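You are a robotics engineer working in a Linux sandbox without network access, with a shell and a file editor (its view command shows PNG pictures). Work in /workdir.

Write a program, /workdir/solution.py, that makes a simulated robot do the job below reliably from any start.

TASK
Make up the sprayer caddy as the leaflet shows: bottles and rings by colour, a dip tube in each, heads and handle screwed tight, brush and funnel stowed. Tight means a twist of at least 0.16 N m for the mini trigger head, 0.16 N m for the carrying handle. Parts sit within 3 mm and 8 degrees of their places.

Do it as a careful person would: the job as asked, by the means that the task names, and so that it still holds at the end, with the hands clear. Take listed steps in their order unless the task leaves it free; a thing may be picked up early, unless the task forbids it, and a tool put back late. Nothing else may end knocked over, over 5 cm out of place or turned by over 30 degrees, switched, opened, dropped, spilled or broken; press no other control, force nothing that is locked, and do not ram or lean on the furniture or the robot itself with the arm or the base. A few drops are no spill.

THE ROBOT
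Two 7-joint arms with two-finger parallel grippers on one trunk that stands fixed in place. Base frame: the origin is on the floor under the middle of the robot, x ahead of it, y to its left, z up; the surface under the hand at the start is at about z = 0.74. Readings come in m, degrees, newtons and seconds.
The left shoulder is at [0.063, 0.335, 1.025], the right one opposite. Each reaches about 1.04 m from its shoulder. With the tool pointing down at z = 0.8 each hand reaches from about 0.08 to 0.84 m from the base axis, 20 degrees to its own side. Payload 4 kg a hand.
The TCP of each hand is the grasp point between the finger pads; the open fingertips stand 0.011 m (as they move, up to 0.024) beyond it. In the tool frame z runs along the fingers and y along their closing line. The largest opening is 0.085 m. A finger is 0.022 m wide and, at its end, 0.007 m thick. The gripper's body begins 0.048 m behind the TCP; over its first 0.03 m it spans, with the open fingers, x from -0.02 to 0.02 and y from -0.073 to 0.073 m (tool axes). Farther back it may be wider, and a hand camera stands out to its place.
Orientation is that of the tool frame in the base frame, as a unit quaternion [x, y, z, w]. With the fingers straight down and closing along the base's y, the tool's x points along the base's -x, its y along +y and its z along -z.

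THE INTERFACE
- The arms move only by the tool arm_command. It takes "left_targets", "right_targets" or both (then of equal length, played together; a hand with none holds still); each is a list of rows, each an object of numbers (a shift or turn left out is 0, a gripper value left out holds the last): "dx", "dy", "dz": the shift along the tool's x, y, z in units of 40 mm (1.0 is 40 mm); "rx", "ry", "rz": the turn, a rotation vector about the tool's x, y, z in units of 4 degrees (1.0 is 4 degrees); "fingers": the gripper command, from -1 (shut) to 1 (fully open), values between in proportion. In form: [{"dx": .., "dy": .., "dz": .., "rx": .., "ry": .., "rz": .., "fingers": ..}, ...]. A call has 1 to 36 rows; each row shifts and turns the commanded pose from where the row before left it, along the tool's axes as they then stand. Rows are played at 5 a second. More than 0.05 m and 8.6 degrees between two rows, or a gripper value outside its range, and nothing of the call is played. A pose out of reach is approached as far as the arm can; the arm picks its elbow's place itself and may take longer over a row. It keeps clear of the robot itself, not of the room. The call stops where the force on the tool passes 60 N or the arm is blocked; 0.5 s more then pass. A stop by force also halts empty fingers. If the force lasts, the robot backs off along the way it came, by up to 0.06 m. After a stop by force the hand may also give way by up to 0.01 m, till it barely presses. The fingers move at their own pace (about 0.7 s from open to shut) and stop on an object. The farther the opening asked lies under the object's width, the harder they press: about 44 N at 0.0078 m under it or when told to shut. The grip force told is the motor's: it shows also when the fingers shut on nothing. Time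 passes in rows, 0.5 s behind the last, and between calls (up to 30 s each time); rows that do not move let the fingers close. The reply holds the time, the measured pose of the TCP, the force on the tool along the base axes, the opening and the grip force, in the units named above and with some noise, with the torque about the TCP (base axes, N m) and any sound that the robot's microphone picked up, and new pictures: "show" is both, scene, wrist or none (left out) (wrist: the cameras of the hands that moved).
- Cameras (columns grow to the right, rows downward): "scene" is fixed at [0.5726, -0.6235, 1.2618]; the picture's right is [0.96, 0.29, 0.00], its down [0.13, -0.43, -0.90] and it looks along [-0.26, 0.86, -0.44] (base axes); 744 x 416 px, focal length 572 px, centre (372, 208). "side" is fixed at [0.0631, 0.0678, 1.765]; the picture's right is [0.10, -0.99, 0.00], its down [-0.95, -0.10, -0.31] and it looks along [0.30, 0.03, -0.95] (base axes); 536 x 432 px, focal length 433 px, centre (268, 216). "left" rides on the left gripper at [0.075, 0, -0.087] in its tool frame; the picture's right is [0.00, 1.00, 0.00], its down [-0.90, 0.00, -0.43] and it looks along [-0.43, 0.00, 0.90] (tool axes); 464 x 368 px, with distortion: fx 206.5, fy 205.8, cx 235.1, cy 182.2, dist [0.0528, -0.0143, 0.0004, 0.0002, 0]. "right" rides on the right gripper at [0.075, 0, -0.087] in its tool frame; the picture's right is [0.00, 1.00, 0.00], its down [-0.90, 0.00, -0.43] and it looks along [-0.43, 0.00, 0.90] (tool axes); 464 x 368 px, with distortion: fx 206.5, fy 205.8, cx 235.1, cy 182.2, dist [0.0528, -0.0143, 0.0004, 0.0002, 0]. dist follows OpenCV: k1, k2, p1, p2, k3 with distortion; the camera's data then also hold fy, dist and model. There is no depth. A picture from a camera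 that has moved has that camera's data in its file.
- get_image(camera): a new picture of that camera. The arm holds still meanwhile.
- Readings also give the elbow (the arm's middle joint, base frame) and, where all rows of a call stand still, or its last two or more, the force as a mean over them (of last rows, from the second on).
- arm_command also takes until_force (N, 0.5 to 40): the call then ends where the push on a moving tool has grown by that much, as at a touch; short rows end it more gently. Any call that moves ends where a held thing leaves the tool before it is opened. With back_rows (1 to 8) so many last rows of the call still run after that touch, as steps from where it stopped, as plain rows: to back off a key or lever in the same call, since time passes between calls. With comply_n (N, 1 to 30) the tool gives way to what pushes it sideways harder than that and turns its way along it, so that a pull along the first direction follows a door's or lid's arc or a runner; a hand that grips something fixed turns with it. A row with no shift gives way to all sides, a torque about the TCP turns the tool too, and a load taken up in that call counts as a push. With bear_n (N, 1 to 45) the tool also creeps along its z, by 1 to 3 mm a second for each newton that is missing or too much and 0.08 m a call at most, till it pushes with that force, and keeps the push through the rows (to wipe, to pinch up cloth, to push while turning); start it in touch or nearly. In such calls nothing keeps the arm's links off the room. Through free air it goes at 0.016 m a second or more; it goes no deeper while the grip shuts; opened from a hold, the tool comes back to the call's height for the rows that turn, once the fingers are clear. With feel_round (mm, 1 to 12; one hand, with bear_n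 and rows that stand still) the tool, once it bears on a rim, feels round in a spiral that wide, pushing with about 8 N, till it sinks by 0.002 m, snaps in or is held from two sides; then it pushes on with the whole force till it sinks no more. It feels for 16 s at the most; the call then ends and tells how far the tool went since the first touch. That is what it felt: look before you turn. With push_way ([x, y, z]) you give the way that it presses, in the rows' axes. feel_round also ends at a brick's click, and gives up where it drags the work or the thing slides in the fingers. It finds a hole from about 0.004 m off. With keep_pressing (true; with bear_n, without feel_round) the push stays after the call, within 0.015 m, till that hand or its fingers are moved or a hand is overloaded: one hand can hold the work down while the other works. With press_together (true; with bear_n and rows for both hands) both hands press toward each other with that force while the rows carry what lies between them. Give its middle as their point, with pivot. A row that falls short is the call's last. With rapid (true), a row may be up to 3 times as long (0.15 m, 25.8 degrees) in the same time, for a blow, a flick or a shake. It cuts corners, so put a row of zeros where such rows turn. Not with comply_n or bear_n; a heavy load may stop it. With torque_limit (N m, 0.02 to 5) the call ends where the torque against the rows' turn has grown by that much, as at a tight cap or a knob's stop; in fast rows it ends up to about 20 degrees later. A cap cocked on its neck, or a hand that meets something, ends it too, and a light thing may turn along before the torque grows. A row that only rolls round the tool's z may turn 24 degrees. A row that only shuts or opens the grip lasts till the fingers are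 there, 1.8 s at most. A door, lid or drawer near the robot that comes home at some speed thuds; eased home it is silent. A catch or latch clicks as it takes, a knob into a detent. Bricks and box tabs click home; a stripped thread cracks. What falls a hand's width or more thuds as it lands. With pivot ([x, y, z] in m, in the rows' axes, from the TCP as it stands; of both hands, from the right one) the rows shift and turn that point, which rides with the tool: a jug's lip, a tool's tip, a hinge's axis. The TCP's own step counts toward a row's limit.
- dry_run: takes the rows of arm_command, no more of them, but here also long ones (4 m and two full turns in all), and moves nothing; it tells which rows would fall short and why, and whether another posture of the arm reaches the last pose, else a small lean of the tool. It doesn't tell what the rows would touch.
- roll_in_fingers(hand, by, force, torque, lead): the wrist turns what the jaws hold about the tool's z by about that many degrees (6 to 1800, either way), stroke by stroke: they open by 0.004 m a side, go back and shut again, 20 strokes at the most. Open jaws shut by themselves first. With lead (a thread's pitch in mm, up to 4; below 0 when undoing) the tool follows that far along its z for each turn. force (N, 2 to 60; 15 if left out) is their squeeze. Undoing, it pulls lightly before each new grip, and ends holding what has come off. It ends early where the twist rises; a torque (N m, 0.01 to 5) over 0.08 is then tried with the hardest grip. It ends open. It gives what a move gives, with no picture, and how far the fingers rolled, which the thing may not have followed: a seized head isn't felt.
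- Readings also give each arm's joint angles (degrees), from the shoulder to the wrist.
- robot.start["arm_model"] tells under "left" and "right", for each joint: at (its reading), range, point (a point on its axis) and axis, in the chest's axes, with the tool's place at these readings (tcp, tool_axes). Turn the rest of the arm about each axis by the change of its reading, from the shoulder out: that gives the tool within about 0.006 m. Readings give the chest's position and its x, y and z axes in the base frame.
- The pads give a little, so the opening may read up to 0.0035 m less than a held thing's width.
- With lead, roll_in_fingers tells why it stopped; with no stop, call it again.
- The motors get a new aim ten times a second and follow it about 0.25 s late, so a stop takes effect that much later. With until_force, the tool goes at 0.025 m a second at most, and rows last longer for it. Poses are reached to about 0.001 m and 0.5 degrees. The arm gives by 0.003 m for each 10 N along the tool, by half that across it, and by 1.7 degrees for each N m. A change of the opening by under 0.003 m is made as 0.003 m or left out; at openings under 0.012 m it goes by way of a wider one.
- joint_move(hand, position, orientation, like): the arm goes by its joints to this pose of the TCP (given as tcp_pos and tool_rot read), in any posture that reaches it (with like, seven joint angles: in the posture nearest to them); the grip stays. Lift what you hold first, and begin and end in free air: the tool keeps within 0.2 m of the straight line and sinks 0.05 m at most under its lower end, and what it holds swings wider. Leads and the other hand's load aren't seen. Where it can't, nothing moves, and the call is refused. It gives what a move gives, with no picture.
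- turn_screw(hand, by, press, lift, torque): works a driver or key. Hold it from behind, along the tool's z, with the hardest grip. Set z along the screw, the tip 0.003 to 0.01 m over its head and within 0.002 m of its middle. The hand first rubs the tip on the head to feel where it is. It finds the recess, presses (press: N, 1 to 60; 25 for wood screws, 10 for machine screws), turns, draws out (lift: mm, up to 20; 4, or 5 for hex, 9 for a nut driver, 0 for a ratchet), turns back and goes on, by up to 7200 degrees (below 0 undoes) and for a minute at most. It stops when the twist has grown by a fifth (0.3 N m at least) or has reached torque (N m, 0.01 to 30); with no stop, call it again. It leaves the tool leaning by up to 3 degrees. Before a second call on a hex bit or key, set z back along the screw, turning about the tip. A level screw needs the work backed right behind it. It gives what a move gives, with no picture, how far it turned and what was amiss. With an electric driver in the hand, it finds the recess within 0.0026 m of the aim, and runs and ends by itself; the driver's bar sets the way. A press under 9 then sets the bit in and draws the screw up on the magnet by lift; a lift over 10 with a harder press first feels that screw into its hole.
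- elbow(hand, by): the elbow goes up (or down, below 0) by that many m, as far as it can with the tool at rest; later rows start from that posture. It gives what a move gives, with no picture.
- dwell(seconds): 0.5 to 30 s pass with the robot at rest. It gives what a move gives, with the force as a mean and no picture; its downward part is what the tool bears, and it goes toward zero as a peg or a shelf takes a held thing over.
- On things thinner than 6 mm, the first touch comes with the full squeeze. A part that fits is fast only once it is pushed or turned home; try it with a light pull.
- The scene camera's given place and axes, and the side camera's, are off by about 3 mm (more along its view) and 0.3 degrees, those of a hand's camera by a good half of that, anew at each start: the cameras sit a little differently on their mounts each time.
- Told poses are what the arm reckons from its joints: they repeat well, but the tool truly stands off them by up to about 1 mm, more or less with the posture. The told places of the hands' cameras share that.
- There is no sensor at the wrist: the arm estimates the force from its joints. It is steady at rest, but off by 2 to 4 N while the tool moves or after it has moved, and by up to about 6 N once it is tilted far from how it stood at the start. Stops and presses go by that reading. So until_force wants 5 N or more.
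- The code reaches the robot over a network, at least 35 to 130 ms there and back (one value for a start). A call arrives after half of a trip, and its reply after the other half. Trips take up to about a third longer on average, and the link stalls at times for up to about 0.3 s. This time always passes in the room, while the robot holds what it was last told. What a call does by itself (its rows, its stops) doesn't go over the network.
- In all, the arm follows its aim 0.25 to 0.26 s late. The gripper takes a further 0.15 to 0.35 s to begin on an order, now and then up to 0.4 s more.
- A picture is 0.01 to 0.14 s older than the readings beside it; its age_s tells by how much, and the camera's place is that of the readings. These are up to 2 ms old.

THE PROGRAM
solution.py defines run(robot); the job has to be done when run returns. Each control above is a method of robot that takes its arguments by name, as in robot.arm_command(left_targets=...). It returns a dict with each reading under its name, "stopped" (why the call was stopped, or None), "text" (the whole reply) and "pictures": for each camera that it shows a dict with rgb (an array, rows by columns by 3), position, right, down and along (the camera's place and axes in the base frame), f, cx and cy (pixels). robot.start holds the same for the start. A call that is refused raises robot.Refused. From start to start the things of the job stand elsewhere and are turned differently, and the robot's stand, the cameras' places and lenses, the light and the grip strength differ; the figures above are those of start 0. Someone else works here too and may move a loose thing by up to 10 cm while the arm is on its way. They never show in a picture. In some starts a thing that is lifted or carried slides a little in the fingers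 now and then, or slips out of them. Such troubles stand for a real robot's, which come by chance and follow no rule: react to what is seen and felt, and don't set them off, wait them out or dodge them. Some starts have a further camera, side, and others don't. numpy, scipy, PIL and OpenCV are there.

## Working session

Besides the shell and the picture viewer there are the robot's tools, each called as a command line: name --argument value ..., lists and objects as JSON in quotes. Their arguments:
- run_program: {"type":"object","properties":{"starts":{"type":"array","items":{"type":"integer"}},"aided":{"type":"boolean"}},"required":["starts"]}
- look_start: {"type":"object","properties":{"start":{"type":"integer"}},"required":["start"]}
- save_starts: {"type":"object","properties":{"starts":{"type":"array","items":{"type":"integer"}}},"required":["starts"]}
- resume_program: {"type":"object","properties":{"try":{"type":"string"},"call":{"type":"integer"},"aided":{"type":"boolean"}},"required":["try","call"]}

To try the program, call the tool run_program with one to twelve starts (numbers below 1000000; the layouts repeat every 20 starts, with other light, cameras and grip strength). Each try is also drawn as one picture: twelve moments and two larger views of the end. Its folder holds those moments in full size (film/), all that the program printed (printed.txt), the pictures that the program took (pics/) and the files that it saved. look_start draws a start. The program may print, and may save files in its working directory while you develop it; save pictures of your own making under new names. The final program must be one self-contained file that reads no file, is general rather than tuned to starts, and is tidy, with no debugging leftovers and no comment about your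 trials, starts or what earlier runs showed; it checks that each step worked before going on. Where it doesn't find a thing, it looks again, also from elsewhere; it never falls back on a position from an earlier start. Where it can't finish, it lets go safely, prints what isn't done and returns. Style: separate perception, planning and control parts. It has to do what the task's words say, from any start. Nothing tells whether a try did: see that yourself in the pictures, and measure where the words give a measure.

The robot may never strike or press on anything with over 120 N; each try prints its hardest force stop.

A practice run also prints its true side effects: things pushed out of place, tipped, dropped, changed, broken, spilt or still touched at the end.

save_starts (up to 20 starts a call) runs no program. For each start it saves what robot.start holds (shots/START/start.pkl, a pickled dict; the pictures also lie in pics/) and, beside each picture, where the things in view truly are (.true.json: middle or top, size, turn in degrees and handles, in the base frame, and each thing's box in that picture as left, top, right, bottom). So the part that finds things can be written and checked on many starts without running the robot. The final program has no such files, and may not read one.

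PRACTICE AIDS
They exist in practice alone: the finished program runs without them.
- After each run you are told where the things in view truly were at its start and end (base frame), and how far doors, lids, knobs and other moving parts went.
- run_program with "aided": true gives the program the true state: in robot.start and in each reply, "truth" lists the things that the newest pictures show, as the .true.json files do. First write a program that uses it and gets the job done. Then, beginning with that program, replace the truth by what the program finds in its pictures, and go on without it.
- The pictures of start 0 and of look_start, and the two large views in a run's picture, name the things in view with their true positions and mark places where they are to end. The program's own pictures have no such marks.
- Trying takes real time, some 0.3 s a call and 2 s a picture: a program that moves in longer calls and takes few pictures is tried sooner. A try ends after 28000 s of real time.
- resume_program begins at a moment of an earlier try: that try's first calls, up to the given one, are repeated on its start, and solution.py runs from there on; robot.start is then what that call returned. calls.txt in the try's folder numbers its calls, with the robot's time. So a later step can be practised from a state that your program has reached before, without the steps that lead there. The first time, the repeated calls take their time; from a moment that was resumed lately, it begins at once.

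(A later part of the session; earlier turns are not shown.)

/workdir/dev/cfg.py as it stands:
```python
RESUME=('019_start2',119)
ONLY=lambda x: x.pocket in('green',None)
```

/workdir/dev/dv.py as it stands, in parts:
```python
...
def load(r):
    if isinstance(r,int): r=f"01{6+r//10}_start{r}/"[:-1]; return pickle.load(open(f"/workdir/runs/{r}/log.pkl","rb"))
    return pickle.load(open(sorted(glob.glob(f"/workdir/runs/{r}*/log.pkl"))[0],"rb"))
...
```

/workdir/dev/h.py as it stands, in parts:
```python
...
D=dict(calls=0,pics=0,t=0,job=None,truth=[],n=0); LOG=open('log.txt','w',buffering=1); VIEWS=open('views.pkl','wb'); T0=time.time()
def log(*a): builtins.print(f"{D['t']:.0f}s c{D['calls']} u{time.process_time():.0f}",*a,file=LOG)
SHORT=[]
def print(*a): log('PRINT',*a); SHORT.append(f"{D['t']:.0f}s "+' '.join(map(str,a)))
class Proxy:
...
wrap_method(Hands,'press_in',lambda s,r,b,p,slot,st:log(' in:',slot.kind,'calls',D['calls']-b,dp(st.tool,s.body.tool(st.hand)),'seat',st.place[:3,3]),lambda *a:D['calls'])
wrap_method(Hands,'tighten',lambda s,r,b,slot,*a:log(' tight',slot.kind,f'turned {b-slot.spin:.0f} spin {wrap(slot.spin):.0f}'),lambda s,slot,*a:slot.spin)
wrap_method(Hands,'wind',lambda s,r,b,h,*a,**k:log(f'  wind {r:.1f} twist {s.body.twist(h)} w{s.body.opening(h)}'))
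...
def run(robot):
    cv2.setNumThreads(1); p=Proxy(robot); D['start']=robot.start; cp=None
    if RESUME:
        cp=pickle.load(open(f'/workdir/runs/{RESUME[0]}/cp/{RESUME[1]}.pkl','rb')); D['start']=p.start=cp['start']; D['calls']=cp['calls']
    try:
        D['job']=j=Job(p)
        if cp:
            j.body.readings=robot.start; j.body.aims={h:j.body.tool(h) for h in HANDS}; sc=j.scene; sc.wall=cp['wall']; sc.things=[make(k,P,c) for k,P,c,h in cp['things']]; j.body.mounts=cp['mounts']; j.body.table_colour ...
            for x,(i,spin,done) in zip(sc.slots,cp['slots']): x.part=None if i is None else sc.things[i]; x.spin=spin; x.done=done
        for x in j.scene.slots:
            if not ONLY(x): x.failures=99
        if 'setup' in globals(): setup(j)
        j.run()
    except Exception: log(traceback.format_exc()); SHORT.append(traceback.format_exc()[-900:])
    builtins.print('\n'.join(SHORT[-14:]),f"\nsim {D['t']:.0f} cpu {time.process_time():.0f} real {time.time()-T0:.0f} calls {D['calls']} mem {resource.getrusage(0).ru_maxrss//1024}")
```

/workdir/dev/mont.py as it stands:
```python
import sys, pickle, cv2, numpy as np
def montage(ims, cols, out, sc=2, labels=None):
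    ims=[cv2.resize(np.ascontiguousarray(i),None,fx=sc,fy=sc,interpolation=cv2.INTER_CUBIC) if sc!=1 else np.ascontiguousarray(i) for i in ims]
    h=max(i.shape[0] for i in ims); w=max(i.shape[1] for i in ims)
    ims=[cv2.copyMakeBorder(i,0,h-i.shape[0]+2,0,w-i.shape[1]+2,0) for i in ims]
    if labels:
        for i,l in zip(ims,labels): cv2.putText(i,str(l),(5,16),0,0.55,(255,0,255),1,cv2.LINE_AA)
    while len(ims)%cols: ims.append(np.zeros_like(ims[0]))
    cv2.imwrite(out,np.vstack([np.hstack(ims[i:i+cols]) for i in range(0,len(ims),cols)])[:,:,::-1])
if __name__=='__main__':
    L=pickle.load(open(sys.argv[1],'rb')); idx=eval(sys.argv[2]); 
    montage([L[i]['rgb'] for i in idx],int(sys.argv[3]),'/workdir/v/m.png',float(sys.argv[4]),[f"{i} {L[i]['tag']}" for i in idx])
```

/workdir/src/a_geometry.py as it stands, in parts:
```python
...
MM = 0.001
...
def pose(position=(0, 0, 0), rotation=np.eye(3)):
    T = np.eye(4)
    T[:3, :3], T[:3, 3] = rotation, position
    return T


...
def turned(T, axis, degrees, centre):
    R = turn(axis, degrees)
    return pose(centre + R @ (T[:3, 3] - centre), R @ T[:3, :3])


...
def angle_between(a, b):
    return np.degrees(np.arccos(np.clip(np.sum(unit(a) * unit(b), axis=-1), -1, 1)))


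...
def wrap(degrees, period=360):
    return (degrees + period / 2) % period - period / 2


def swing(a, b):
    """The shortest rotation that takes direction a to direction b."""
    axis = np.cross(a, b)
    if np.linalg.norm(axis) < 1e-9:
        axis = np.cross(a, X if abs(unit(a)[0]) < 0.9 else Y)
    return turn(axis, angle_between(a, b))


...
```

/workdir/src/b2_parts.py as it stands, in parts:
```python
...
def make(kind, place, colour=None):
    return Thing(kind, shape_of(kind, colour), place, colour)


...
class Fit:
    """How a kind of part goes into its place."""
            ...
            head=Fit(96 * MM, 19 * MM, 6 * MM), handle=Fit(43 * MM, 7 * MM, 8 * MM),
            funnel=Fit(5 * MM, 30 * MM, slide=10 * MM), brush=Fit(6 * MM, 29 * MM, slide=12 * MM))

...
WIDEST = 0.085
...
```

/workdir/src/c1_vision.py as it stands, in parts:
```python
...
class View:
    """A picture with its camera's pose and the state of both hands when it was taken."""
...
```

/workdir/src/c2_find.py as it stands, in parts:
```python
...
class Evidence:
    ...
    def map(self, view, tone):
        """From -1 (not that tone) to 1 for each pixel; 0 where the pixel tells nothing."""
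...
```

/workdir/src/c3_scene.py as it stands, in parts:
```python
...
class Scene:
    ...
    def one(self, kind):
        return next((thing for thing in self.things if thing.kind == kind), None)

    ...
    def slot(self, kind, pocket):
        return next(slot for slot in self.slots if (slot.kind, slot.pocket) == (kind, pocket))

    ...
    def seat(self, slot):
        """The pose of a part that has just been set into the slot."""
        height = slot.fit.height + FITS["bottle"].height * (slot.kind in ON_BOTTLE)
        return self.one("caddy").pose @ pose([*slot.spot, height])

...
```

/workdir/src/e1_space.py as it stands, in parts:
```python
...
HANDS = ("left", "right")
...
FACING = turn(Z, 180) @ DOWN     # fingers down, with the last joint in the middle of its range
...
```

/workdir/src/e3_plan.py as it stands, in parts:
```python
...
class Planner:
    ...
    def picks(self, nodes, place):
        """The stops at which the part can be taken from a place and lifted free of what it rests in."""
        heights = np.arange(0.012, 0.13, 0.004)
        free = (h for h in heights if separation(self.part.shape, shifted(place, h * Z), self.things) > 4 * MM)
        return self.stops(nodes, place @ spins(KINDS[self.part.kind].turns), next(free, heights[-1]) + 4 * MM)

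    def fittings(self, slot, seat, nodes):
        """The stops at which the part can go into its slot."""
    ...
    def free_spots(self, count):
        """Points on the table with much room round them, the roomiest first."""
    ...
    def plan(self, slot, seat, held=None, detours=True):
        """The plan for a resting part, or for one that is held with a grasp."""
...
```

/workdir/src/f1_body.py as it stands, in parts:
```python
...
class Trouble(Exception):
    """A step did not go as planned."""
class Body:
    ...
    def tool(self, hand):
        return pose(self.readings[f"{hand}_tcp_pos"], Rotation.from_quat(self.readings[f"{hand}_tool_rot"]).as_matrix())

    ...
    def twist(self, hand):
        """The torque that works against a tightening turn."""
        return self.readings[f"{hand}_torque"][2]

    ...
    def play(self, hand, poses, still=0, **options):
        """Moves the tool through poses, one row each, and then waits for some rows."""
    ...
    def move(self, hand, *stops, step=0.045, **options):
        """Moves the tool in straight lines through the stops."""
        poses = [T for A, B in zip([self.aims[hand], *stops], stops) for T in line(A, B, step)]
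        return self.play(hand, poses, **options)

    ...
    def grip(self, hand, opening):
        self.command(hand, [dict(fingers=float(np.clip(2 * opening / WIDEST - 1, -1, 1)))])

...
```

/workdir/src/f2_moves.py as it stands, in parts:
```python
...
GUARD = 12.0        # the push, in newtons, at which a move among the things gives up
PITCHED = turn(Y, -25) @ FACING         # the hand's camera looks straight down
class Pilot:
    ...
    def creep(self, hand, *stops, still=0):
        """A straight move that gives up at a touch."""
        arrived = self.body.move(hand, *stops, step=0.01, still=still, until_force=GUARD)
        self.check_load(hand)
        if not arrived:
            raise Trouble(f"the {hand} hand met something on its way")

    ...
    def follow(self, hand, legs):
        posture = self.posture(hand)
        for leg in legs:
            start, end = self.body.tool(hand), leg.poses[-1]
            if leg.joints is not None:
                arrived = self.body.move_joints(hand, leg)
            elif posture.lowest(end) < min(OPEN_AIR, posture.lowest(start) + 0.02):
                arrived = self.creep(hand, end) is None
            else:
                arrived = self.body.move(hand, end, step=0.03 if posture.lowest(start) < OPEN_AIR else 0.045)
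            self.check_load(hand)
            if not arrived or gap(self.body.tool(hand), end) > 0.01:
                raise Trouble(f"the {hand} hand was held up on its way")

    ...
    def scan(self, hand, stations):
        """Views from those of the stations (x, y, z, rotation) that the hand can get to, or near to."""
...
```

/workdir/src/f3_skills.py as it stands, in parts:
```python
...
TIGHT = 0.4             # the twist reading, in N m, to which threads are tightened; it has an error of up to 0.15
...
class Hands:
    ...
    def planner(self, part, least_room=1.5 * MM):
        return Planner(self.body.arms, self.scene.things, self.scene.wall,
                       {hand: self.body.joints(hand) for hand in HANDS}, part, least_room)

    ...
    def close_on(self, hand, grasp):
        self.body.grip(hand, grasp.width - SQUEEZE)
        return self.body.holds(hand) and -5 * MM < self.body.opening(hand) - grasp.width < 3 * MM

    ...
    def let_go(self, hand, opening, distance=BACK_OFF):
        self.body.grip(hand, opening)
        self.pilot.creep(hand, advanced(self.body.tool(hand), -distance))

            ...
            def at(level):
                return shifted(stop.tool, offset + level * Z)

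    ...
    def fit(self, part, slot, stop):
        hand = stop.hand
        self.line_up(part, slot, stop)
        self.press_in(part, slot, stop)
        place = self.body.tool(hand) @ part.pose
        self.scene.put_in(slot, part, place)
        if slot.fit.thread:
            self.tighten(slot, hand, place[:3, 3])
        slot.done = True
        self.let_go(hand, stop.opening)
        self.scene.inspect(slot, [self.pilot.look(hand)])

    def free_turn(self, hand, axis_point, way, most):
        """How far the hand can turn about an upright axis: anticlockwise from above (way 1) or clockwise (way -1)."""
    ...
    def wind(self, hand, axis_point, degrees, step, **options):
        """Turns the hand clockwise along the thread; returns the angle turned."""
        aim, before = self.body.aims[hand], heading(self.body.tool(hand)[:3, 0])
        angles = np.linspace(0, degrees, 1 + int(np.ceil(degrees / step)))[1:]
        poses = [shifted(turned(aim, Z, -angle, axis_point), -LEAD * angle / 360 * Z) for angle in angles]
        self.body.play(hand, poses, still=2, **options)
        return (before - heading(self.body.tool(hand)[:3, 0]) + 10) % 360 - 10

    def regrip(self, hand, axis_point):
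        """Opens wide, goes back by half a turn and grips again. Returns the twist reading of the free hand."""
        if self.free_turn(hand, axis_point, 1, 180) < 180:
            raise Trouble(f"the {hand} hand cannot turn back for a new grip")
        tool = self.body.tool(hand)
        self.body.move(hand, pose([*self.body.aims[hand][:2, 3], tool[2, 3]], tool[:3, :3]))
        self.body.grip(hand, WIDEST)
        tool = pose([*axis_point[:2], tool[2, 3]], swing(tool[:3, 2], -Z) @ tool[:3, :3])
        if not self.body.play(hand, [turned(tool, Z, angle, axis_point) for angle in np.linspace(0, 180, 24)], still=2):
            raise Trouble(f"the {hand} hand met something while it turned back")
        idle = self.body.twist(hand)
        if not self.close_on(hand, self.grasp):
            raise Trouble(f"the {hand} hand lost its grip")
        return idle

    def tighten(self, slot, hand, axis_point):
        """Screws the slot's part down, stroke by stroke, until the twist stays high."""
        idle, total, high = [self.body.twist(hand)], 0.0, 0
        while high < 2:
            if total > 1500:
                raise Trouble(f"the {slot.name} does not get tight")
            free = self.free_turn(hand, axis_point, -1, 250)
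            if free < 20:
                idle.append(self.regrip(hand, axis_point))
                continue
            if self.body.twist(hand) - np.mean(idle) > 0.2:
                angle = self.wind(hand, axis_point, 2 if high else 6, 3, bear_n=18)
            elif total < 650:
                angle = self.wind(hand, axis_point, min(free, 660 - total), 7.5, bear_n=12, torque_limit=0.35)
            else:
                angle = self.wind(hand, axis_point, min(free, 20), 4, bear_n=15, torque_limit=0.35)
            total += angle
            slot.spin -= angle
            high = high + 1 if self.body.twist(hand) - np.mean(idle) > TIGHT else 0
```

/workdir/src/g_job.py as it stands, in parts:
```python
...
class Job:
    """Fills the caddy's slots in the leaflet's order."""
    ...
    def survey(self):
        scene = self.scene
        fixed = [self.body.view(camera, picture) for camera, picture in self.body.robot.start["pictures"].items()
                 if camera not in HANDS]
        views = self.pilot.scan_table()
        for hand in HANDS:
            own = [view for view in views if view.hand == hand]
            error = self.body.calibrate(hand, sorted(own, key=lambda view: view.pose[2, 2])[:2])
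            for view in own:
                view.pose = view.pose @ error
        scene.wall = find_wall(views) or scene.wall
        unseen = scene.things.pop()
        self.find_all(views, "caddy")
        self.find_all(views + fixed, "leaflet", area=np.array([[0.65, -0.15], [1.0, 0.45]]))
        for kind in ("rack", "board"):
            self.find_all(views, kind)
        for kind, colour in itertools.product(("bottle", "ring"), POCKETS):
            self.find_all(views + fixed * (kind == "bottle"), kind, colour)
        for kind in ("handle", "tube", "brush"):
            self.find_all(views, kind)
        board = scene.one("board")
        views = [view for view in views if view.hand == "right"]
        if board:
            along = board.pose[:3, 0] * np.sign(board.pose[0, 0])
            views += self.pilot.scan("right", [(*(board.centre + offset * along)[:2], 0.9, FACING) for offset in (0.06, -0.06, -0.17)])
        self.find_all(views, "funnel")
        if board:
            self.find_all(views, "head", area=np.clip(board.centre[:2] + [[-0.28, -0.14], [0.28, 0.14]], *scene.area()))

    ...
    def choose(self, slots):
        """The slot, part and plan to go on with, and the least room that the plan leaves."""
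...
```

```bash
cd /workdir && cat > dev/cp.py <<'E'
from dv import *
class FakeRobot:
    Refused=Exception
    def __init__(s,start): s.start=start
def load_cp(run,call):
    cp=pickle.load(open(sorted(glob.glob(f'/workdir/runs/{run}*/cp/{call}.pkl'))[0],'rb')); j=Job(FakeRobot(cp['start'])); sc=j.scene
    sc.wall=cp['wall']; sc.things=[make(k,P,c) for k,P,c,h in cp['things']]; j.body.mounts=cp['mounts']
    for x,(i,spin,done) in zip(sc.slots,cp['slots']): x.part=None if i is None else sc.things[i]; x.spin=spin; x.done=done
    return j
def load_views(run,want):
    out={}; f=open(sorted(glob.glob(f'/workdir/runs/{run}*/views.pkl'))[0],'rb')
    while True:
        try: i,cam,pic,png,mount,tools,openings,col,things=pickle.load(f)
        except EOFError: return out
        if i in want and cam in HANDS:
            v=View(dict(pic,rgb=cv2.imdecode(png,1)),mount,cam,tools,openings,col); v.things=[make(k,P,c).at(P,h) for k,P,c,h in things]; out[i]=v
def sd(st): return st and (f"{st.hand} tilt {angle_between(st.tool[:3,2],-Z):.0f} w{st.grasp.width/MM:.0f} at {st.tool[:3,3]} cost {st.cost:.2f}" if isinstance(st,Stop) else f"meet {st.taker} {st.cost:.2f}")
E
cat > dev/t15.py <<'E'
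from cp import *
j=load_cp('019',119); sc=j.scene; part=sc.one('handle'); slot=sc.slot('handle',None)
print(part.pose)
for t in sc.things: print(t.name,t.centre)
for lr in (1.5*MM,-1*MM):
    p=j.hands.planner(part,lr); ends=p.fittings(slot,sc.seat(slot),p.nodes); print(lr,[sd(e) for e in ends.values()])
    st=p.picks(p.nodes,part.pose); print(len(st),[sd(e) for e in sorted(st.values(),key=lambda s:s.cost)[:5]])
    pl=p.plan(slot,sc.seat(slot)); print(pl.cost,sd(pl.start),sd(pl.step))
E
cd dev && python3 t15.py
```

```text
[[-0.675 -0.016 -0.738  0.703]
 [-0.738  0.044  0.674  0.331]
 [ 0.022  0.999 -0.042  0.76 ]
 [ 0.     0.     0.     1.   ]]
caddy [0.566 0.142 0.765]
leaflet [0.835 0.151 0.874]
rack [ 0.532 -0.155  0.787]
neighbours [ 0.754 -0.447  0.89 ]
board [ 0.492 -0.026  0.75 ]
green bottle [0.527 0.083 0.797]
yellow bottle [0.506 0.293 0.79 ]
red bottle [0.411 0.189 0.79 ]
blue bottle [0.399 0.457 0.79 ]
green ring [0.527 0.083 0.829]
yellow ring [0.338 0.061 0.744]
red ring [0.367 0.351 0.744]
blue ring [0.39  0.125 0.744]
handle [0.648 0.381 0.757]
tube [0.527 0.083 0.812]
tube [ 0.559 -0.156  0.799]
tube [ 0.595 -0.157  0.799]
tube [ 0.631 -0.158  0.799]
brush [ 0.484 -0.153  0.798]
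funnel [ 0.397 -0.143  0.772]
head [ 0.464 -0.038  0.77 ]
head [ 0.526 -0.034  0.774]
head [ 0.403 -0.036  0.775]
0.0015 ['left tilt 0 w16 at [0.566 0.142 0.938] cost 0.01', 'left tilt 0 w16 at [0.566 0.142 0.938] cost 0.01']
36 ['left tilt 3 w14 at [0.647 0.383 0.775] cost 0.07', 'left tilt 3 w14 at [0.647 0.383 0.775] cost 0.07', 'left tilt 18 w14 at [0.653 0.377 0.773] cost 0.09', 'left tilt 18 w14 at [0.653 0.377 0.773] cost 0.09', 'left tilt 3 w14 at [0.628 0.4   0.774] cost 0.20']
4.302775790220973 left tilt 3 w14 at [0.647 0.383 0.775] cost 0.07 left tilt 5 w14 at [0.626 0.352 0.772] cost 0.01
-0.001 ['left tilt 0 w16 at [0.566 0.142 0.938] cost 0.01', 'left tilt 0 w16 at [0.566 0.142 0.938] cost 0.01']
48 ['left tilt 3 w14 at [0.647 0.383 0.775] cost 0.07', 'left tilt 3 w14 at [0.647 0.383 0.775] cost 0.07', 'left tilt 18 w14 at [0.653 0.377 0.773] cost 0.09', 'left tilt 18 w14 at [0.653 0.377 0.773] cost 0.09', 'left tilt 3 w14 at [0.628 0.4   0.774] cost 0.20']
3.0982269691018756 right tilt 59 w14 at [0.655 0.354 0.767] cost 1.69 meet left 0.20
```

```bash
cd /workdir/dev && cat > t15.py <<'E'
from cp import *
j=load_cp('019',119); sc=j.scene; part=sc.one('handle'); slot=sc.slot('handle',None)
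t=time.time(); r=j.choose([slot]); print(r[0].cost,sd(r[0].start),sd(r[0].step),r[3],time.time()-t)
p=j.hands.planner(part); print(p.free_spots(3))
sc.things=[t for t in sc.things if t.kind not in('bottle','ring') or t in sc.seated]
t=time.time(); r=j.choose([slot]); print(r[0].cost,sd(r[0].start),sd(r[0].step),r[3],time.time()-t)
p=j.hands.planner(part); print(p.free_spots(3))
E
python3 t15.py; cat t8.py | head -70
```

```text
4.302775790220973 left tilt 3 w14 at [0.647 0.383 0.775] cost 0.07 left tilt 5 w14 at [0.626 0.352 0.772] cost 0.01 0.0015 2.8041133880615234
[array([0.625, 0.35 , 0.74 ]), array([0.565, 0.395, 0.74 ]), array([0.49 , 0.395, 0.74 ])]
2.600724452614405 left tilt 3 w14 at [0.628 0.4   0.774] cost 0.20 left tilt 90 w14 at [0.361 0.139 0.841] cost 0.49 0.0015 3.4059767723083496
[array([0.37 , 0.155, 0.74 ]), array([0.37 , 0.245, 0.74 ]), array([0.43 , 0.305, 0.74 ])]
from dv import *
def settle(t):
    low=carry(t.pose,t.shape.corners)[:,2].min()
    if low<TABLE or (t.kind!='head' and low<TABLE+.003): t.pose=shifted(t.pose,(TABLE-low)*Z)
    return t
def world(s):
    yw,T=pickle.load(open(f'/workdir/dev/world{s}.pkl','rb')); things=[settle(make(k,p,c)) for k,p,c in T]; S=load(s)[0]['start']
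    rack=things[2]
    things.append(Thing('fixture',Shape([Solid(box((60,450),(-300,-70),(0,125))),Solid(box((330,600),(-500,-170),(0,300)))]),rack.pose))
    return yw,things,{h:Arm(S['arm_model'][h],S) for h in HANDS}
DBG={}
def desc(st):
    T=st.place@st.grasp.tool; return f"{angle_between(T[:3,2],-Z):.0f}°w{st.grasp.width/MM:.0f}"
def sim(s,routes=True,kinds=None):
    yw,things,arms=world(s); caddy=things[0]; out=[]
    P={h:Posture(arms[h].solve(PARKED[h])[0][0],PARKED[h],WIDEST) for h in HANDS}; nj=[0,0]
    def space(h,other=None):
        o=other or P[OTHER[h]]; return Space(arms[h],[t for t in things if not t.hand]+o.bodies(),yw,np.vstack([arms[OTHER[h]].balls(o.joints)[0],arms[OTHER[h]].trunk]))
    def go(h,goal,what):
        if routes:
            sp=space(h); r=Router(sp,P[h],goal).find()
            if r is None: out.append(f'NOROUTE({what})'); sp.things=[t.at(t.pose) for t in sp.things]; DBG.setdefault('r',[]).append((sp,Posture(P[h].joints,P[h].tool,P[h].opening,P[h].load and P[h].load.at(P[h].load.pose,h)),goal))
            else: nj[any(l.joints is not None for l in r)]+=1
        setp(h,goal)
    def setp(h,goal): P[h].tool=goal; P[h].joints=arms[h].solve(goal)[0][0]
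    def park(h,goals):
        T=PARKED[h]
        if gap(P[h].tool,T)>.001: go(h,T,'park')
    slots=[Slot(k,c) for k in('bottle','ring','tube','head') for c in POCKETS]+[Slot(k) for k in('handle','funnel','brush')]; used=set(); bottles={}
    J=lambda:{h:P[h].joints for h in HANDS}
    for kind in FITS:
      todo=[x for x in slots if x.kind==kind]; t0=time.time(); out.append(f'| {kind}')
      while todo:
        opts=[]
        for det in (False,True):
         for slot in todo if kind in('bottle','ring') else todo[:1]:
          seat=(bottles[slot.pocket].pose@pose([0,0,slot.fit.height]) if kind in('ring','tube','head') else caddy.pose@pose([*slot.spot,slot.fit.height]))
          for part in [t for t in things if t.kind==kind and t.colour==slot.colour and t not in used]:
            if kinds and kind not in kinds: opts.append((0,slot,seat,part,None)); break
            pl=Planner(arms,things,yw,J(),part); plan=pl.plan(slot,seat,detours=det)
            opts.append((plan.cost,slot,seat,part,plan)); 
            if plan.cost<(2.4 if kind=='head' else 0.8): break
          if opts[-1][0]<0.8: break
         if min(o[0] for o in opts)<3.5: break
        c,slot,seat,part,plan=min(opts,key=lambda o:o[0]); todo.remove(slot); used.add(part)
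        if plan is None: pass
        elif plan.start is None:
            pl=Planner(arms,[t.at(t.pose) for t in things if t is not part],yw,J(),part.at(part.pose)); DBG[kind]=pl,slot,seat; out.append(f'NOPLAN({len(pl.picks(pl.nodes,part.pose))},{len(pl.fittings(slot,seat,pl.nodes))})')
        else:
          txt=f'{c:.1f}'
          for _ in range(3):
            a=plan.start; h=a.hand; park(OTHER[h],[a.backed_off]); P[h].opening=a.opening; go(h,a.backed_off,'pick'); setp(h,a.clear); P[h].opening=a.grasp.width
            part.hand=h; part.pose=invert(a.grasp.tool); P[h].load=part; g=a.grasp; txt+=f'{h[0]}{desc(a)}'
            for _ in range(3):
                b=Planner(arms,things,yw,J(),part).plan(slot,seat,g).step
                if not isinstance(b,Meeting): break
                park(b.taker,[b.place@g.tool]); go(h,b.place@g.tool,'give'); P[b.taker].opening=b.grasp.width+.014; go(b.taker,advanced(b.place@b.grasp.tool,-BACK_OFF),'take'); setp(b.taker,b.place@b.grasp.tool)
                P[h].load=None; P[h].opening=g.width+.014; setp(h,advanced(P[h].tool,-BACK_OFF-.02)); g=b.grasp; part.hand=b.taker; part.pose=invert(g.tool); P[b.taker].load=part; P[b.taker].opening=g.width; park(h,[P[b.taker].tool]); h=b.taker; txt+=f'>{h[0]}'
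            if b is None: txt+='LOST'; P[h].load=None; break
            park(OTHER[h],[b.clear]); go(h,b.clear,'place'); setp(h,b.backed_off); P[h].opening=b.opening; P[h].load=None; txt+='' if b.way[2]>.015 else 's'
            if b.in_slot:
                seat=shifted(b.place,-slot.fit.slide*Z)
                if kind in('funnel','brush'): txt+='='+desc(b)
                break
            part.hand=None; part.pose=b.place; txt+=f'_DOWN{b.place[:2,3].round(2)}{b.place[2,2]:.0f}_'; plan=Planner(arms,things,yw,J(),part).plan(slot,seat)
            if plan.start is None: txt+='LOST'; break
          out.append(txt)
        part.hand=None; part.pose=shifted(seat,-slot.fit.thread*Z)
        if kind=='bottle': bottles[slot.pocket]=part
        if kind=='head': part.pose=pose(part.pose[:3,3],caddy.pose[:3,:3]@turn(Z,180*(slot.spot[0]<0)))
```

```bash
cd /workdir && python3 - <<'E'
def sub(f,a,b,n=1):
    s=open(f).read(); assert s.count(a)>=1,(f,a); open(f,'w').write(s.replace(a,b) if n==0 else s.replace(a,b,n))
sub('src/b2_parts.py','funnel=Fit(5 * MM, 30 * MM, slide=10 * MM)','funnel=Fit(6 * MM, 29 * MM, slide=10 * MM)')
f='src/f3_skills.py'
sub(f,'''        tool = self.body.tool(hand)
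        self.body.move(hand, pose([*self.body.aims[hand][:2, 3], tool[2, 3]], tool[:3, :3]))
        self.body.grip(hand, WIDEST)
        tool = pose([*axis_point[:2], tool[2, 3]], swing(tool[:3, 2], -Z) @ tool[:3, :3])
        if not self.body.play(hand, [turned(tool, Z, angle, axis_point) for angle in np.linspace(0, 180, 24)], still=2):
            raise Trouble(f"the {hand} hand met something while it turned back")
        idle = self.body.twist(hand)
        if not self.close_on(hand, self.grasp):
            raise Trouble(f"the {hand} hand lost its grip")
        return idle
''','''        tool = self.body.tool(hand)
        tool = pose([*axis_point[:2], tool[2, 3]], swing(tool[:3, 2], -Z) @ tool[:3, :3])
        self.body.grip(hand, WIDEST)
        self.body.move(hand, tool)
        if not self.body.play(hand, [turned(tool, Z, angle, axis_point) for angle in np.linspace(0, 180, 25)[1:]]):
            raise Trouble(f"the {hand} hand met something while it turned back")
        if not self.close_on(hand, self.grasp):
            raise Trouble(f"the {hand} hand lost its grip")
''')
sub(f,'"""Opens wide, goes back by half a turn and grips again. Returns the twist reading of the free hand."""','"""Opens wide, goes back by half a turn and grips again."""')
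s=open(f).read()
a=s.index('    def tighten(self')
s=s[:a]+'''    def tighten(self, slot, hand, axis_point):
        """Screws the slot's part down, stroke by stroke, until the twist stays well over that of its free turning."""
        idle, total, high = [], 0.0, 0
        while high < 2:
            if total > 1500:
                raise Trouble(f"the {slot.name} does not get tight")
            free = self.free_turn(hand, axis_point, -1, 250)
            if free < 20:
                self.regrip(hand, axis_point)
                continue
            if idle and self.body.twist(hand) - np.median(idle) > 0.2:
                angle = self.wind(hand, axis_point, 2 if high else 6, 3, bear_n=18)
            elif total < 650:
                angle = self.wind(hand, axis_point, min(free, 660 - total, 250 if idle else 40), 7.5, bear_n=12, torque_limit=0.35)
                idle += [self.body.twist(hand)] * (not idle or not self.body.readings["stopped"])
            else:
                angle = self.wind(hand, axis_point, min(free, 20), 4, bear_n=15, torque_limit=0.35)
            total += angle
            slot.spin -= angle
            high = high + 1 if self.body.twist(hand) - np.median(idle) > TIGHT else 0
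'''
open(f,'w').write(s)
sub(f,'''        if slot.fit.thread:
            self.tighten(slot, hand, place[:3, 3])
        slot.done = True
        self.let_go(hand, stop.opening)
''','''        try:
            if slot.fit.thread:
                self.tighten(slot, hand, place[:3, 3])
            slot.done = True
        finally:
            self.let_go(hand, stop.opening)
''')
f='src/f2_moves.py'
sub(f,'''                arrived = self.creep(hand, end) is None
''','''                arrived = self.body.move(hand, end, step=0.01, until_force=GUARD)
''')
f='src/g_job.py'
sub(f,'''            views += self.pilot.scan("right", [(*(board.centre + offset * along)[:2], 0.9, FACING) for offset in (0.06, -0.06, -0.17)])
''','''            stations = (0.12, PITCHED), (0.06, FACING), (-0.06, FACING), (-0.17, FACING)
            views += self.pilot.scan("right", [(*(board.centre + offset * along)[:2], 0.9, turn) for offset, turn in stations])
'''.replace("0.9, turn) for offset, turn in","0.9, lean) for offset, lean in"))
f='dev/h.py'
sub(f,"def print(*a): log('PRINT',*a); SHORT.append(f\"{D['t']:.0f}s \"+' '.join(map(str,a)))","""class Abort(BaseException): pass
def print(*a):
    log('PRINT',*a); SHORT.append(f"{D['t']:.0f}s "+' '.join(map(str,a))[:150])
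    if len(SHORT)>=globals().get('MAXT',99): raise Abort()""")
sub(f,"    except Exception: log","    except Abort: pass\n    except Exception: log")
sub(f,"log(' tight',slot.kind,f'turned {b-slot.spin:.0f} spin {wrap(slot.spin):.0f}')","log(' tight',slot.kind,f'from {b:.0f} turned {b-slot.spin:.0f} spin {wrap(slot.spin):.0f}')")
E
echo "RESUME=None; MAXT=7
ONLY=lambda x: True" > dev/cfg.py; python3 dev/mk.py h.py
```

```text
(no output)
```

run_program --starts '[0,1,2,3,4,6]' --aided true

```text
start 0: the program ran to its end; ended at 957 s after 590 calls; force stops 0; side effects: none; picture: runs/023_start0/film.png
truly, at the start (base frame, m): sprayer caddy middle [0.434, 0.188, 0.765], turned -93.0 degrees; blue square bottle middle [0.281, 0.458, 0.79], turned 3.0 degrees; blue neck ring middle [0.299, 0.25, 0.744], turned 65.0 degrees; dip tube middle [0.505, -0.152, 0.799], turned 85.0 degrees; red square bottle middle [0.335, 0.344, 0.79], turned -74.0 degrees; red neck ring middle [0.246, 0.369, 0.744], turned 121.0 degrees; dip tube middle [0.469, -0.149, 0.799], turned 85.0 degrees; yellow square bottle middle [0.456, 0.36, 0.79], turned -153.0 degrees; yellow neck ring middle [0.251, 0.103, 0.744], turned 88.0 degrees; dip tube middle [0.433, -0.146, 0.799], turned 85.0 degrees; green square bottle middle [0.358, 0.409, 0.79], turned 90.0 degrees; green neck ring middle [0.249, 0.161, 0.744], turned 91.0 degrees; dip tube middle [0.397, -0.143, 0.799], turned 85.0 degrees; neck brush middle [0.357, -0.14, 0.798], turned 85.0 degrees; mini funnel middle [0.307, -0.136, 0.78], turned 85.0 degrees; mini trigger head middle [0.484, 0.002, 0.758], turned 165.0 degrees
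truly, at the end (base frame, m): sprayer caddy middle [0.52, 0.086, 0.765], turned 143.0 degrees; blue square bottle middle [0.53, 0.016, 0.796], turned -127.0 degrees; blue neck ring middle [0.53, 0.016, 0.828], turned -50.0 degrees; dip tube middle [0.529, 0.017, 0.812], turned 4.0 degrees; red square bottle middle [0.45, 0.076, 0.796], turned 142.0 degrees; red neck ring middle [0.451, 0.076, 0.828], turned -22.0 degrees; dip tube middle [0.451, 0.076, 0.812], turned -93.0 degrees; yellow square bottle middle [0.59, 0.096, 0.796], turned 53.0 degrees; yellow neck ring middle [0.591, 0.096, 0.828], turned -42.0 degrees; dip tube middle [0.591, 0.095, 0.812], turned -4.0 degrees; green square bottle middle [0.51, 0.155, 0.796], turned -37.0 degrees; green neck ring middle [0.51, 0.155, 0.828], turned -18.0 degrees; dip tube middle [0.509, 0.155, 0.812], turned -37.0 degrees; neck brush middle [0.357, -0.14, 0.798], turned 85.0 degrees; mini funnel middle [0.307, -0.136, 0.78], turned 85.0 degrees; mini trigger head middle [0.502, 0.148, 0.859], turned 45.0 degrees
905s Trouble: the right hand lost its grip.
907s Trouble: no way to take and fit the head at the green pocket.
917s Trouble: no way to take and fit the head at the green pocket.
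928s Trouble: no way to take and fit the head at the green pocket.
937s Trouble: no way to take and fit the head at the green pocket.
947s Trouble: no way to take and fit the head at the green pocket.
957s Trouble: no way to take and fit the head at the green pocket. 
sim 957 cpu 103 real 1865 calls 590 mem 168

start 1: the program ran to its end; ended at 907 s after 634 calls; force stops 0; side effects: cd tube1 is still touched; picture: runs/023_start1/film.png
truly, at the start (base frame, m): sprayer caddy middle [0.535, 0.205, 0.765], turned -66.0 degrees; blue square bottle middle [0.407, 0.527, 0.79], turned -144.0 degrees; blue neck ring middle [0.362, 0.214, 0.744], turned 90.0 degrees; dip tube middle [0.595, -0.113, 0.799], turned 91.0 degrees; red square bottle middle [0.412, 0.404, 0.79], turned -36.0 degrees; red neck ring middle [0.322, 0.347, 0.744], turned 127.0 degrees; dip tube middle [0.559, -0.113, 0.799], turned 91.0 degrees; yellow square bottle middle [0.551, 0.377, 0.79], turned -96.0 degrees; yellow neck ring middle [0.379, 0.137, 0.744], turned 1.0 degrees; dip tube middle [0.523, -0.114, 0.799], turned 91.0 degrees; green square bottle middle [0.53, 0.461, 0.79], turned 33.0 degrees; green neck ring middle [0.34, 0.286, 0.744], turned -32.0 degrees; dip tube middle [0.487, -0.114, 0.799], turned 91.0 degrees; neck brush middle [0.447, -0.115, 0.798], turned 91.0 degrees; mini funnel middle [0.397, -0.115, 0.78], turned 91.0 degrees; mini trigger head middle [0.536, -0.004, 0.753], turned -53.0 degrees
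truly, at the end (base frame, m): sprayer caddy middle [0.535, 0.205, 0.765], turned -66.0 degrees; blue square bottle middle [0.561, 0.271, 0.796], turned -156.0 degrees; blue neck ring middle [0.561, 0.271, 0.828], turned 104.0 degrees; dip tube middle [0.595, -0.112, 0.799], turned 91.0 degrees; red square bottle middle [0.601, 0.18, 0.796], turned -64.0 degrees; red neck ring middle [0.6, 0.179, 0.828], turned 99.0 degrees; dip tube middle [0.559, -0.113, 0.915], turned 91.0 degrees; yellow square bottle middle [0.469, 0.229, 0.796], turned -156.0 degrees; yellow neck ring middle [0.469, 0.23, 0.828], turned 27.0 degrees; dip tube middle [0.47, 0.23, 0.812], turned 141.0 degrees; green square bottle middle [0.511, 0.138, 0.796], turned 24.0 degrees; green neck ring middle [0.511, 0.137, 0.828], turned -51.0 degrees; dip tube middle [0.51, 0.138, 0.812], turned 117.0 degrees; neck brush middle [0.447, -0.114, 0.798], turned 91.0 degrees; mini funnel middle [0.397, -0.115, 0.78], turned 91.0 degrees; mini trigger head middle [0.536, -0.004, 0.753], turned -53.0 degrees
184s Not where it was: red bottle.
299s Trouble: the left hand did not get hold of the green ring.
305s Not where it was: green ring.
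681s Trouble: the tube at the yellow pocket does not go in.
768s Trouble: the tube at the yellow pocket does not go in.
859s Trouble: the tube at the yellow pocket does not go in.
907s Trouble: the tube is not in the hand as it should be. 
sim 907 cpu 54 real 1530 calls 634 mem 168

start 2: the program ran to its end; ended at 1233 s after 775 calls; force stops 0; side effects: none; picture: runs/023_start2/film.png
truly, at the start (base frame, m): sprayer caddy middle [0.566, 0.142, 0.765], turned -79.0 degrees; blue square bottle middle [0.4, 0.456, 0.79], turned 164.0 degrees; blue neck ring middle [0.391, 0.126, 0.744], turned -143.0 degrees; dip tube middle [0.631, -0.158, 0.799], turned 88.0 degrees; red square bottle middle [0.41, 0.189, 0.79], turned 13.0 degrees; red neck ring middle [0.368, 0.352, 0.744], turned 9.0 degrees; dip tube middle [0.595, -0.156, 0.799], turned 88.0 degrees; yellow square bottle middle [0.507, 0.294, 0.79], turned -71.0 degrees; yellow neck ring middle [0.34, 0.062, 0.744], turned -150.0 degrees; dip tube middle [0.559, -0.155, 0.799], turned 88.0 degrees; green square bottle middle [0.491, 0.405, 0.79], turned 136.0 degrees; green neck ring middle [0.34, 0.19, 0.744], turned -21.0 degrees; dip tube middle [0.523, -0.154, 0.799], turned 88.0 degrees; neck brush middle [0.483, -0.153, 0.798], turned 88.0 degrees; mini funnel middle [0.395, -0.143, 0.772], turned -2.0 degrees; mini trigger head middle [0.62, -0.037, 0.761], turned -113.0 degrees
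truly, at the end (base frame, m): sprayer caddy middle [0.58, 0.133, 0.765], turned -101.0 degrees; blue square bottle middle [0.638, 0.173, 0.796], turned 78.0 degrees; blue neck ring middle [0.638, 0.173, 0.828], turned -147.0 degrees; dip tube middle [0.638, 0.174, 0.812], turned 95.0 degrees; red square bottle middle [0.597, 0.079, 0.799], turned -11.0 degrees; red neck ring middle [0.684, 0.115, 0.744], turned 0.0 degrees; dip tube middle [0.743, 0.086, 0.747], turned -17.0 degrees; yellow square bottle middle [0.54, 0.192, 0.796], turned -104.0 degrees; yellow neck ring middle [0.54, 0.191, 0.828], turned -133.0 degrees; dip tube middle [0.54, 0.191, 0.812], turned 76.0 degrees; green square bottle middle [0.521, 0.094, 0.796], turned 77.0 degrees; green neck ring middle [0.521, 0.094, 0.828], turned -59.0 degrees; dip tube middle [0.521, 0.094, 0.812], turned 69.0 degrees; neck brush middle [0.483, -0.153, 0.798], turned 88.0 degrees; mini funnel middle [0.395, -0.143, 0.772], turned -2.0 degrees; mini trigger head middle [0.62, -0.037, 0.761], turned -113.0 degrees
460s Trouble: the ring at the red pocket does not go in.
549s Trouble: the ring at the red pocket does not go in.
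999s Not where it was: caddy.
1220s Trouble: the left hand lost its grip.
1223s Trouble: no way to take and fit the head at the red pocket.
1228s Trouble: no way to take and fit the head at the red pocket.
1233s Trouble: no way to take and fit the head at the red pocket. 
sim 1233 cpu 72 real 2333 calls 775 mem 166

start 3: the program ran to its end; ended at 1271 s after 856 calls; force stops 0; side effects: cd tube0 is still touched; picture: runs/023_start3/film.png
truly, at the start (base frame, m): sprayer caddy middle [0.525, 0.15, 0.765], turned -90.0 degrees; blue square bottle middle [0.379, 0.448, 0.79], turned -163.0 degrees; blue neck ring middle [0.334, 0.164, 0.744], turned -132.0 degrees; dip tube middle [0.597, -0.115, 0.799], turned 93.0 degrees; red square bottle middle [0.432, 0.345, 0.79], turned -41.0 degrees; red neck ring middle [0.364, 0.309, 0.744], turned -98.0 degrees; dip tube middle [0.561, -0.117, 0.799], turned 93.0 degrees; yellow square bottle middle [0.577, 0.319, 0.79], turned 59.0 degrees; yellow neck ring middle [0.319, 0.101, 0.744], turned 50.0 degrees; dip tube middle [0.525, -0.118, 0.799], turned 93.0 degrees; green square bottle middle [0.527, 0.403, 0.79], turned 39.0 degrees; green neck ring middle [0.421, 0.277, 0.744], turned -74.0 degrees; dip tube middle [0.489, -0.12, 0.799], turned 93.0 degrees; neck brush middle [0.449, -0.122, 0.798], turned 93.0 degrees; mini funnel middle [0.368, -0.1, 0.774], turned 167.0 degrees; mini trigger head middle [0.65, -0.02, 0.752], turned 47.0 degrees
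truly, at the end (base frame, m): sprayer caddy middle [0.552, 0.045, 0.765], turned 176.0 degrees; blue square bottle middle [0.597, -0.008, 0.797], turned 86.0 degrees; blue neck ring middle [0.597, -0.008, 0.829], turned 163.0 degrees; dip tube middle [0.595, -0.006, 0.812], turned 28.0 degrees; red square bottle middle [0.498, -0.002, 0.796], turned 176.0 degrees; red neck ring middle [0.499, -0.001, 0.828], turned 145.0 degrees; dip tube middle [0.499, -0.001, 0.812], turned 30.0 degrees; yellow square bottle middle [0.604, 0.091, 0.796], turned -94.0 degrees; yellow neck ring middle [0.604, 0.092, 0.828], turned -60.0 degrees; dip tube middle [0.603, 0.091, 0.812], turned 25.0 degrees; green square bottle middle [0.505, 0.098, 0.796], turned -97.0 degrees; green neck ring middle [0.505, 0.097, 0.828], turned 161.0 degrees; dip tube middle [0.506, 0.098, 0.812], turned 98.0 degrees; neck brush middle [0.448, -0.13, 0.798], turned 89.0 degrees; mini funnel middle [0.369, -0.102, 0.774], turned 163.0 degrees; mini trigger head middle [0.653, -0.065, 0.752], turned 121.0 degrees
550s Trouble: the ring at the blue pocket does not go in.
1047s Not where it was: board, head, head, head.
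1216s Trouble: the right hand was held up on its way.
1230s Trouble: the right hand was held up on its way.
1242s Trouble: the right hand was held up on its way.
1257s Trouble: the right hand was held up on its way.
1271s Trouble: the right hand was held up on its way. 
sim 1271 cpu 85 real 2287 calls 856 mem 167

start 4: the program ran to its end; ended at 1356 s after 845 calls; force stops 0; side effects: cd head0 is still touched; picture: runs/023_start4/film.png
truly, at the start (base frame, m): sprayer caddy middle [0.552, 0.173, 0.765], turned 89.0 degrees; blue square bottle middle [0.425, 0.491, 0.79], turned -106.0 degrees; blue neck ring middle [0.316, 0.135, 0.744], turned -168.0 degrees; dip tube middle [0.66, -0.09, 0.799], turned 93.0 degrees; red square bottle middle [0.357, 0.236, 0.79], turned -179.0 degrees; red neck ring middle [0.331, 0.348, 0.744], turned -17.0 degrees; dip tube middle [0.624, -0.092, 0.799], turned 93.0 degrees; yellow square bottle middle [0.551, 0.315, 0.79], turned -62.0 degrees; yellow neck ring middle [0.418, 0.087, 0.744], turned -91.0 degrees; dip tube middle [0.588, -0.094, 0.799], turned 93.0 degrees; green square bottle middle [0.435, 0.305, 0.79], turned 164.0 degrees; green neck ring middle [0.399, 0.395, 0.744], turned 67.0 degrees; dip tube middle [0.552, -0.096, 0.799], turned 93.0 degrees; neck brush middle [0.512, -0.099, 0.798], turned 93.0 degrees; mini funnel middle [0.462, -0.102, 0.78], turned 93.0 degrees; mini trigger head middle [0.649, 0.021, 0.752], turned 86.0 degrees
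truly, at the end (base frame, m): sprayer caddy middle [0.706, 0.276, 0.765], turned -99.0 degrees; blue square bottle middle [0.763, 0.318, 0.796], turned -9.0 degrees; blue neck ring middle [0.762, 0.317, 0.828], turned -9.0 degrees; dip tube middle [0.762, 0.317, 0.812], turned -67.0 degrees; red square bottle middle [0.747, 0.218, 0.796], turned -12.0 degrees; red neck ring middle [0.748, 0.218, 0.828], turned 139.0 degrees; dip tube middle [0.747, 0.218, 0.812], turned -88.0 degrees; yellow square bottle middle [0.664, 0.332, 0.796], turned 81.0 degrees; yellow neck ring middle [0.664, 0.332, 0.828], turned 101.0 degrees; dip tube middle [0.665, 0.332, 0.812], turned -84.0 degrees; green square bottle middle [0.649, 0.234, 0.797], turned -9.0 degrees; green neck ring middle [0.65, 0.233, 0.829], turned -129.0 degrees; dip tube middle [0.649, 0.234, 0.812], turned -64.0 degrees; neck brush middle [0.512, -0.098, 0.798], turned 94.0 degrees; mini funnel middle [0.462, -0.101, 0.78], turned 94.0 degrees; mini trigger head middle [0.641, 0.214, 0.905], turned 129.0 degrees
1051s Not where it was: caddy.
1318s Trouble: the left hand met something on its way.
1326s Trouble: the left hand met something on its way.
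1334s Trouble: the left hand met something on its way.
1341s Trouble: the left hand met something on its way.
1349s Trouble: the left hand met something on its way.
1356s Trouble: the left hand met something on its way. 
sim 1356 cpu 71 real 2939 calls 845 mem 167

start 6: the program ran to its end; ended at 1035 s after 723 calls; force stops 0; side effects: none; picture: runs/023_start6/film.png
truly, at the start (base frame, m): sprayer caddy middle [0.475, 0.1, 0.765], turned -90.0 degrees; blue square bottle middle [0.33, 0.39, 0.79], turned 85.0 degrees; blue neck ring middle [0.268, 0.126, 0.744], turned -78.0 degrees; dip tube middle [0.57, -0.202, 0.799], turned 89.0 degrees; red square bottle middle [0.408, 0.299, 0.79], turned 140.0 degrees; red neck ring middle [0.272, 0.291, 0.744], turned -74.0 degrees; dip tube middle [0.534, -0.202, 0.799], turned 89.0 degrees; yellow square bottle middle [0.516, 0.235, 0.79], turned 120.0 degrees; yellow neck ring middle [0.34, 0.113, 0.744], turned 106.0 degrees; dip tube middle [0.498, -0.201, 0.799], turned 89.0 degrees; green square bottle middle [0.442, 0.396, 0.79], turned 36.0 degrees; green neck ring middle [0.333, 0.236, 0.744], turned 101.0 degrees; dip tube middle [0.462, -0.2, 0.799], turned 89.0 degrees; neck brush middle [0.422, -0.2, 0.798], turned 89.0 degrees; mini funnel middle [0.357, -0.154, 0.772], turned 11.0 degrees; mini trigger head middle [0.502, -0.031, 0.756], turned 161.0 degrees
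truly, at the end (base frame, m): sprayer caddy middle [0.485, 0.09, 0.765], turned -100.0 degrees; blue square bottle middle [0.542, 0.132, 0.796], turned 81.0 degrees; blue neck ring middle [0.541, 0.132, 0.828], turned -125.0 degrees; dip tube middle [0.542, 0.133, 0.812], turned 82.0 degrees; red square bottle middle [0.526, 0.033, 0.796], turned 81.0 degrees; red neck ring middle [0.525, 0.034, 0.828], turned -115.0 degrees; dip tube middle [0.524, 0.034, 0.812], turned 96.0 degrees; yellow square bottle middle [0.443, 0.148, 0.796], turned 81.0 degrees; yellow neck ring middle [0.444, 0.148, 0.828], turned 82.0 degrees; dip tube middle [0.444, 0.148, 0.812], turned 143.0 degrees; green square bottle middle [0.427, 0.049, 0.796], turned -12.0 degrees; green neck ring middle [0.427, 0.049, 0.828], turned 48.0 degrees; dip tube middle [0.427, 0.05, 0.812], turned 104.0 degrees; neck brush middle [0.421, -0.2, 0.798], turned 89.0 degrees; mini funnel middle [0.357, -0.154, 0.772], turned 11.0 degrees; mini trigger head middle [0.425, 0.039, 0.859], turned 76.0 degrees
262s Not where it was: green ring.
489s Trouble: the ring at the red pocket does not go in.
640s Trouble: the ring at the blue pocket does not go in.
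994s Not where it was: caddy.
Traceback (most recent call last):
  File "solution.py", line 2633, in run
    j.run()
    ~~~~~^^
  File "solution.py", line 2530, in run
    self.fill(kind)
    ~~~~~~~~~^^^^^^
  File "solution.py", line 2517, in fill
    plan, slot, part, least_room = self.choose(slots)
                                   ~~~~~~~~~~~^^^^^^^
  File "solution.py", line 2478, in choose
    plan = self.hands.planner(part, least_room).plan(slot, self.scene.seat(slot), detours=detours)
                                                           ~~~~~~~~~~~~~~~^^^^^^
  File "solution.py", line 1128, in seat
    return self.one("caddy").pose @ pose([*slot.spot, height])
           ^^^^^^^^^^^^^^^^^^^^^^
AttributeError: 'NoneType' object has no attribute 'pose'
 
sim 1035 cpu 67 real 1894 calls 723 mem 168
```

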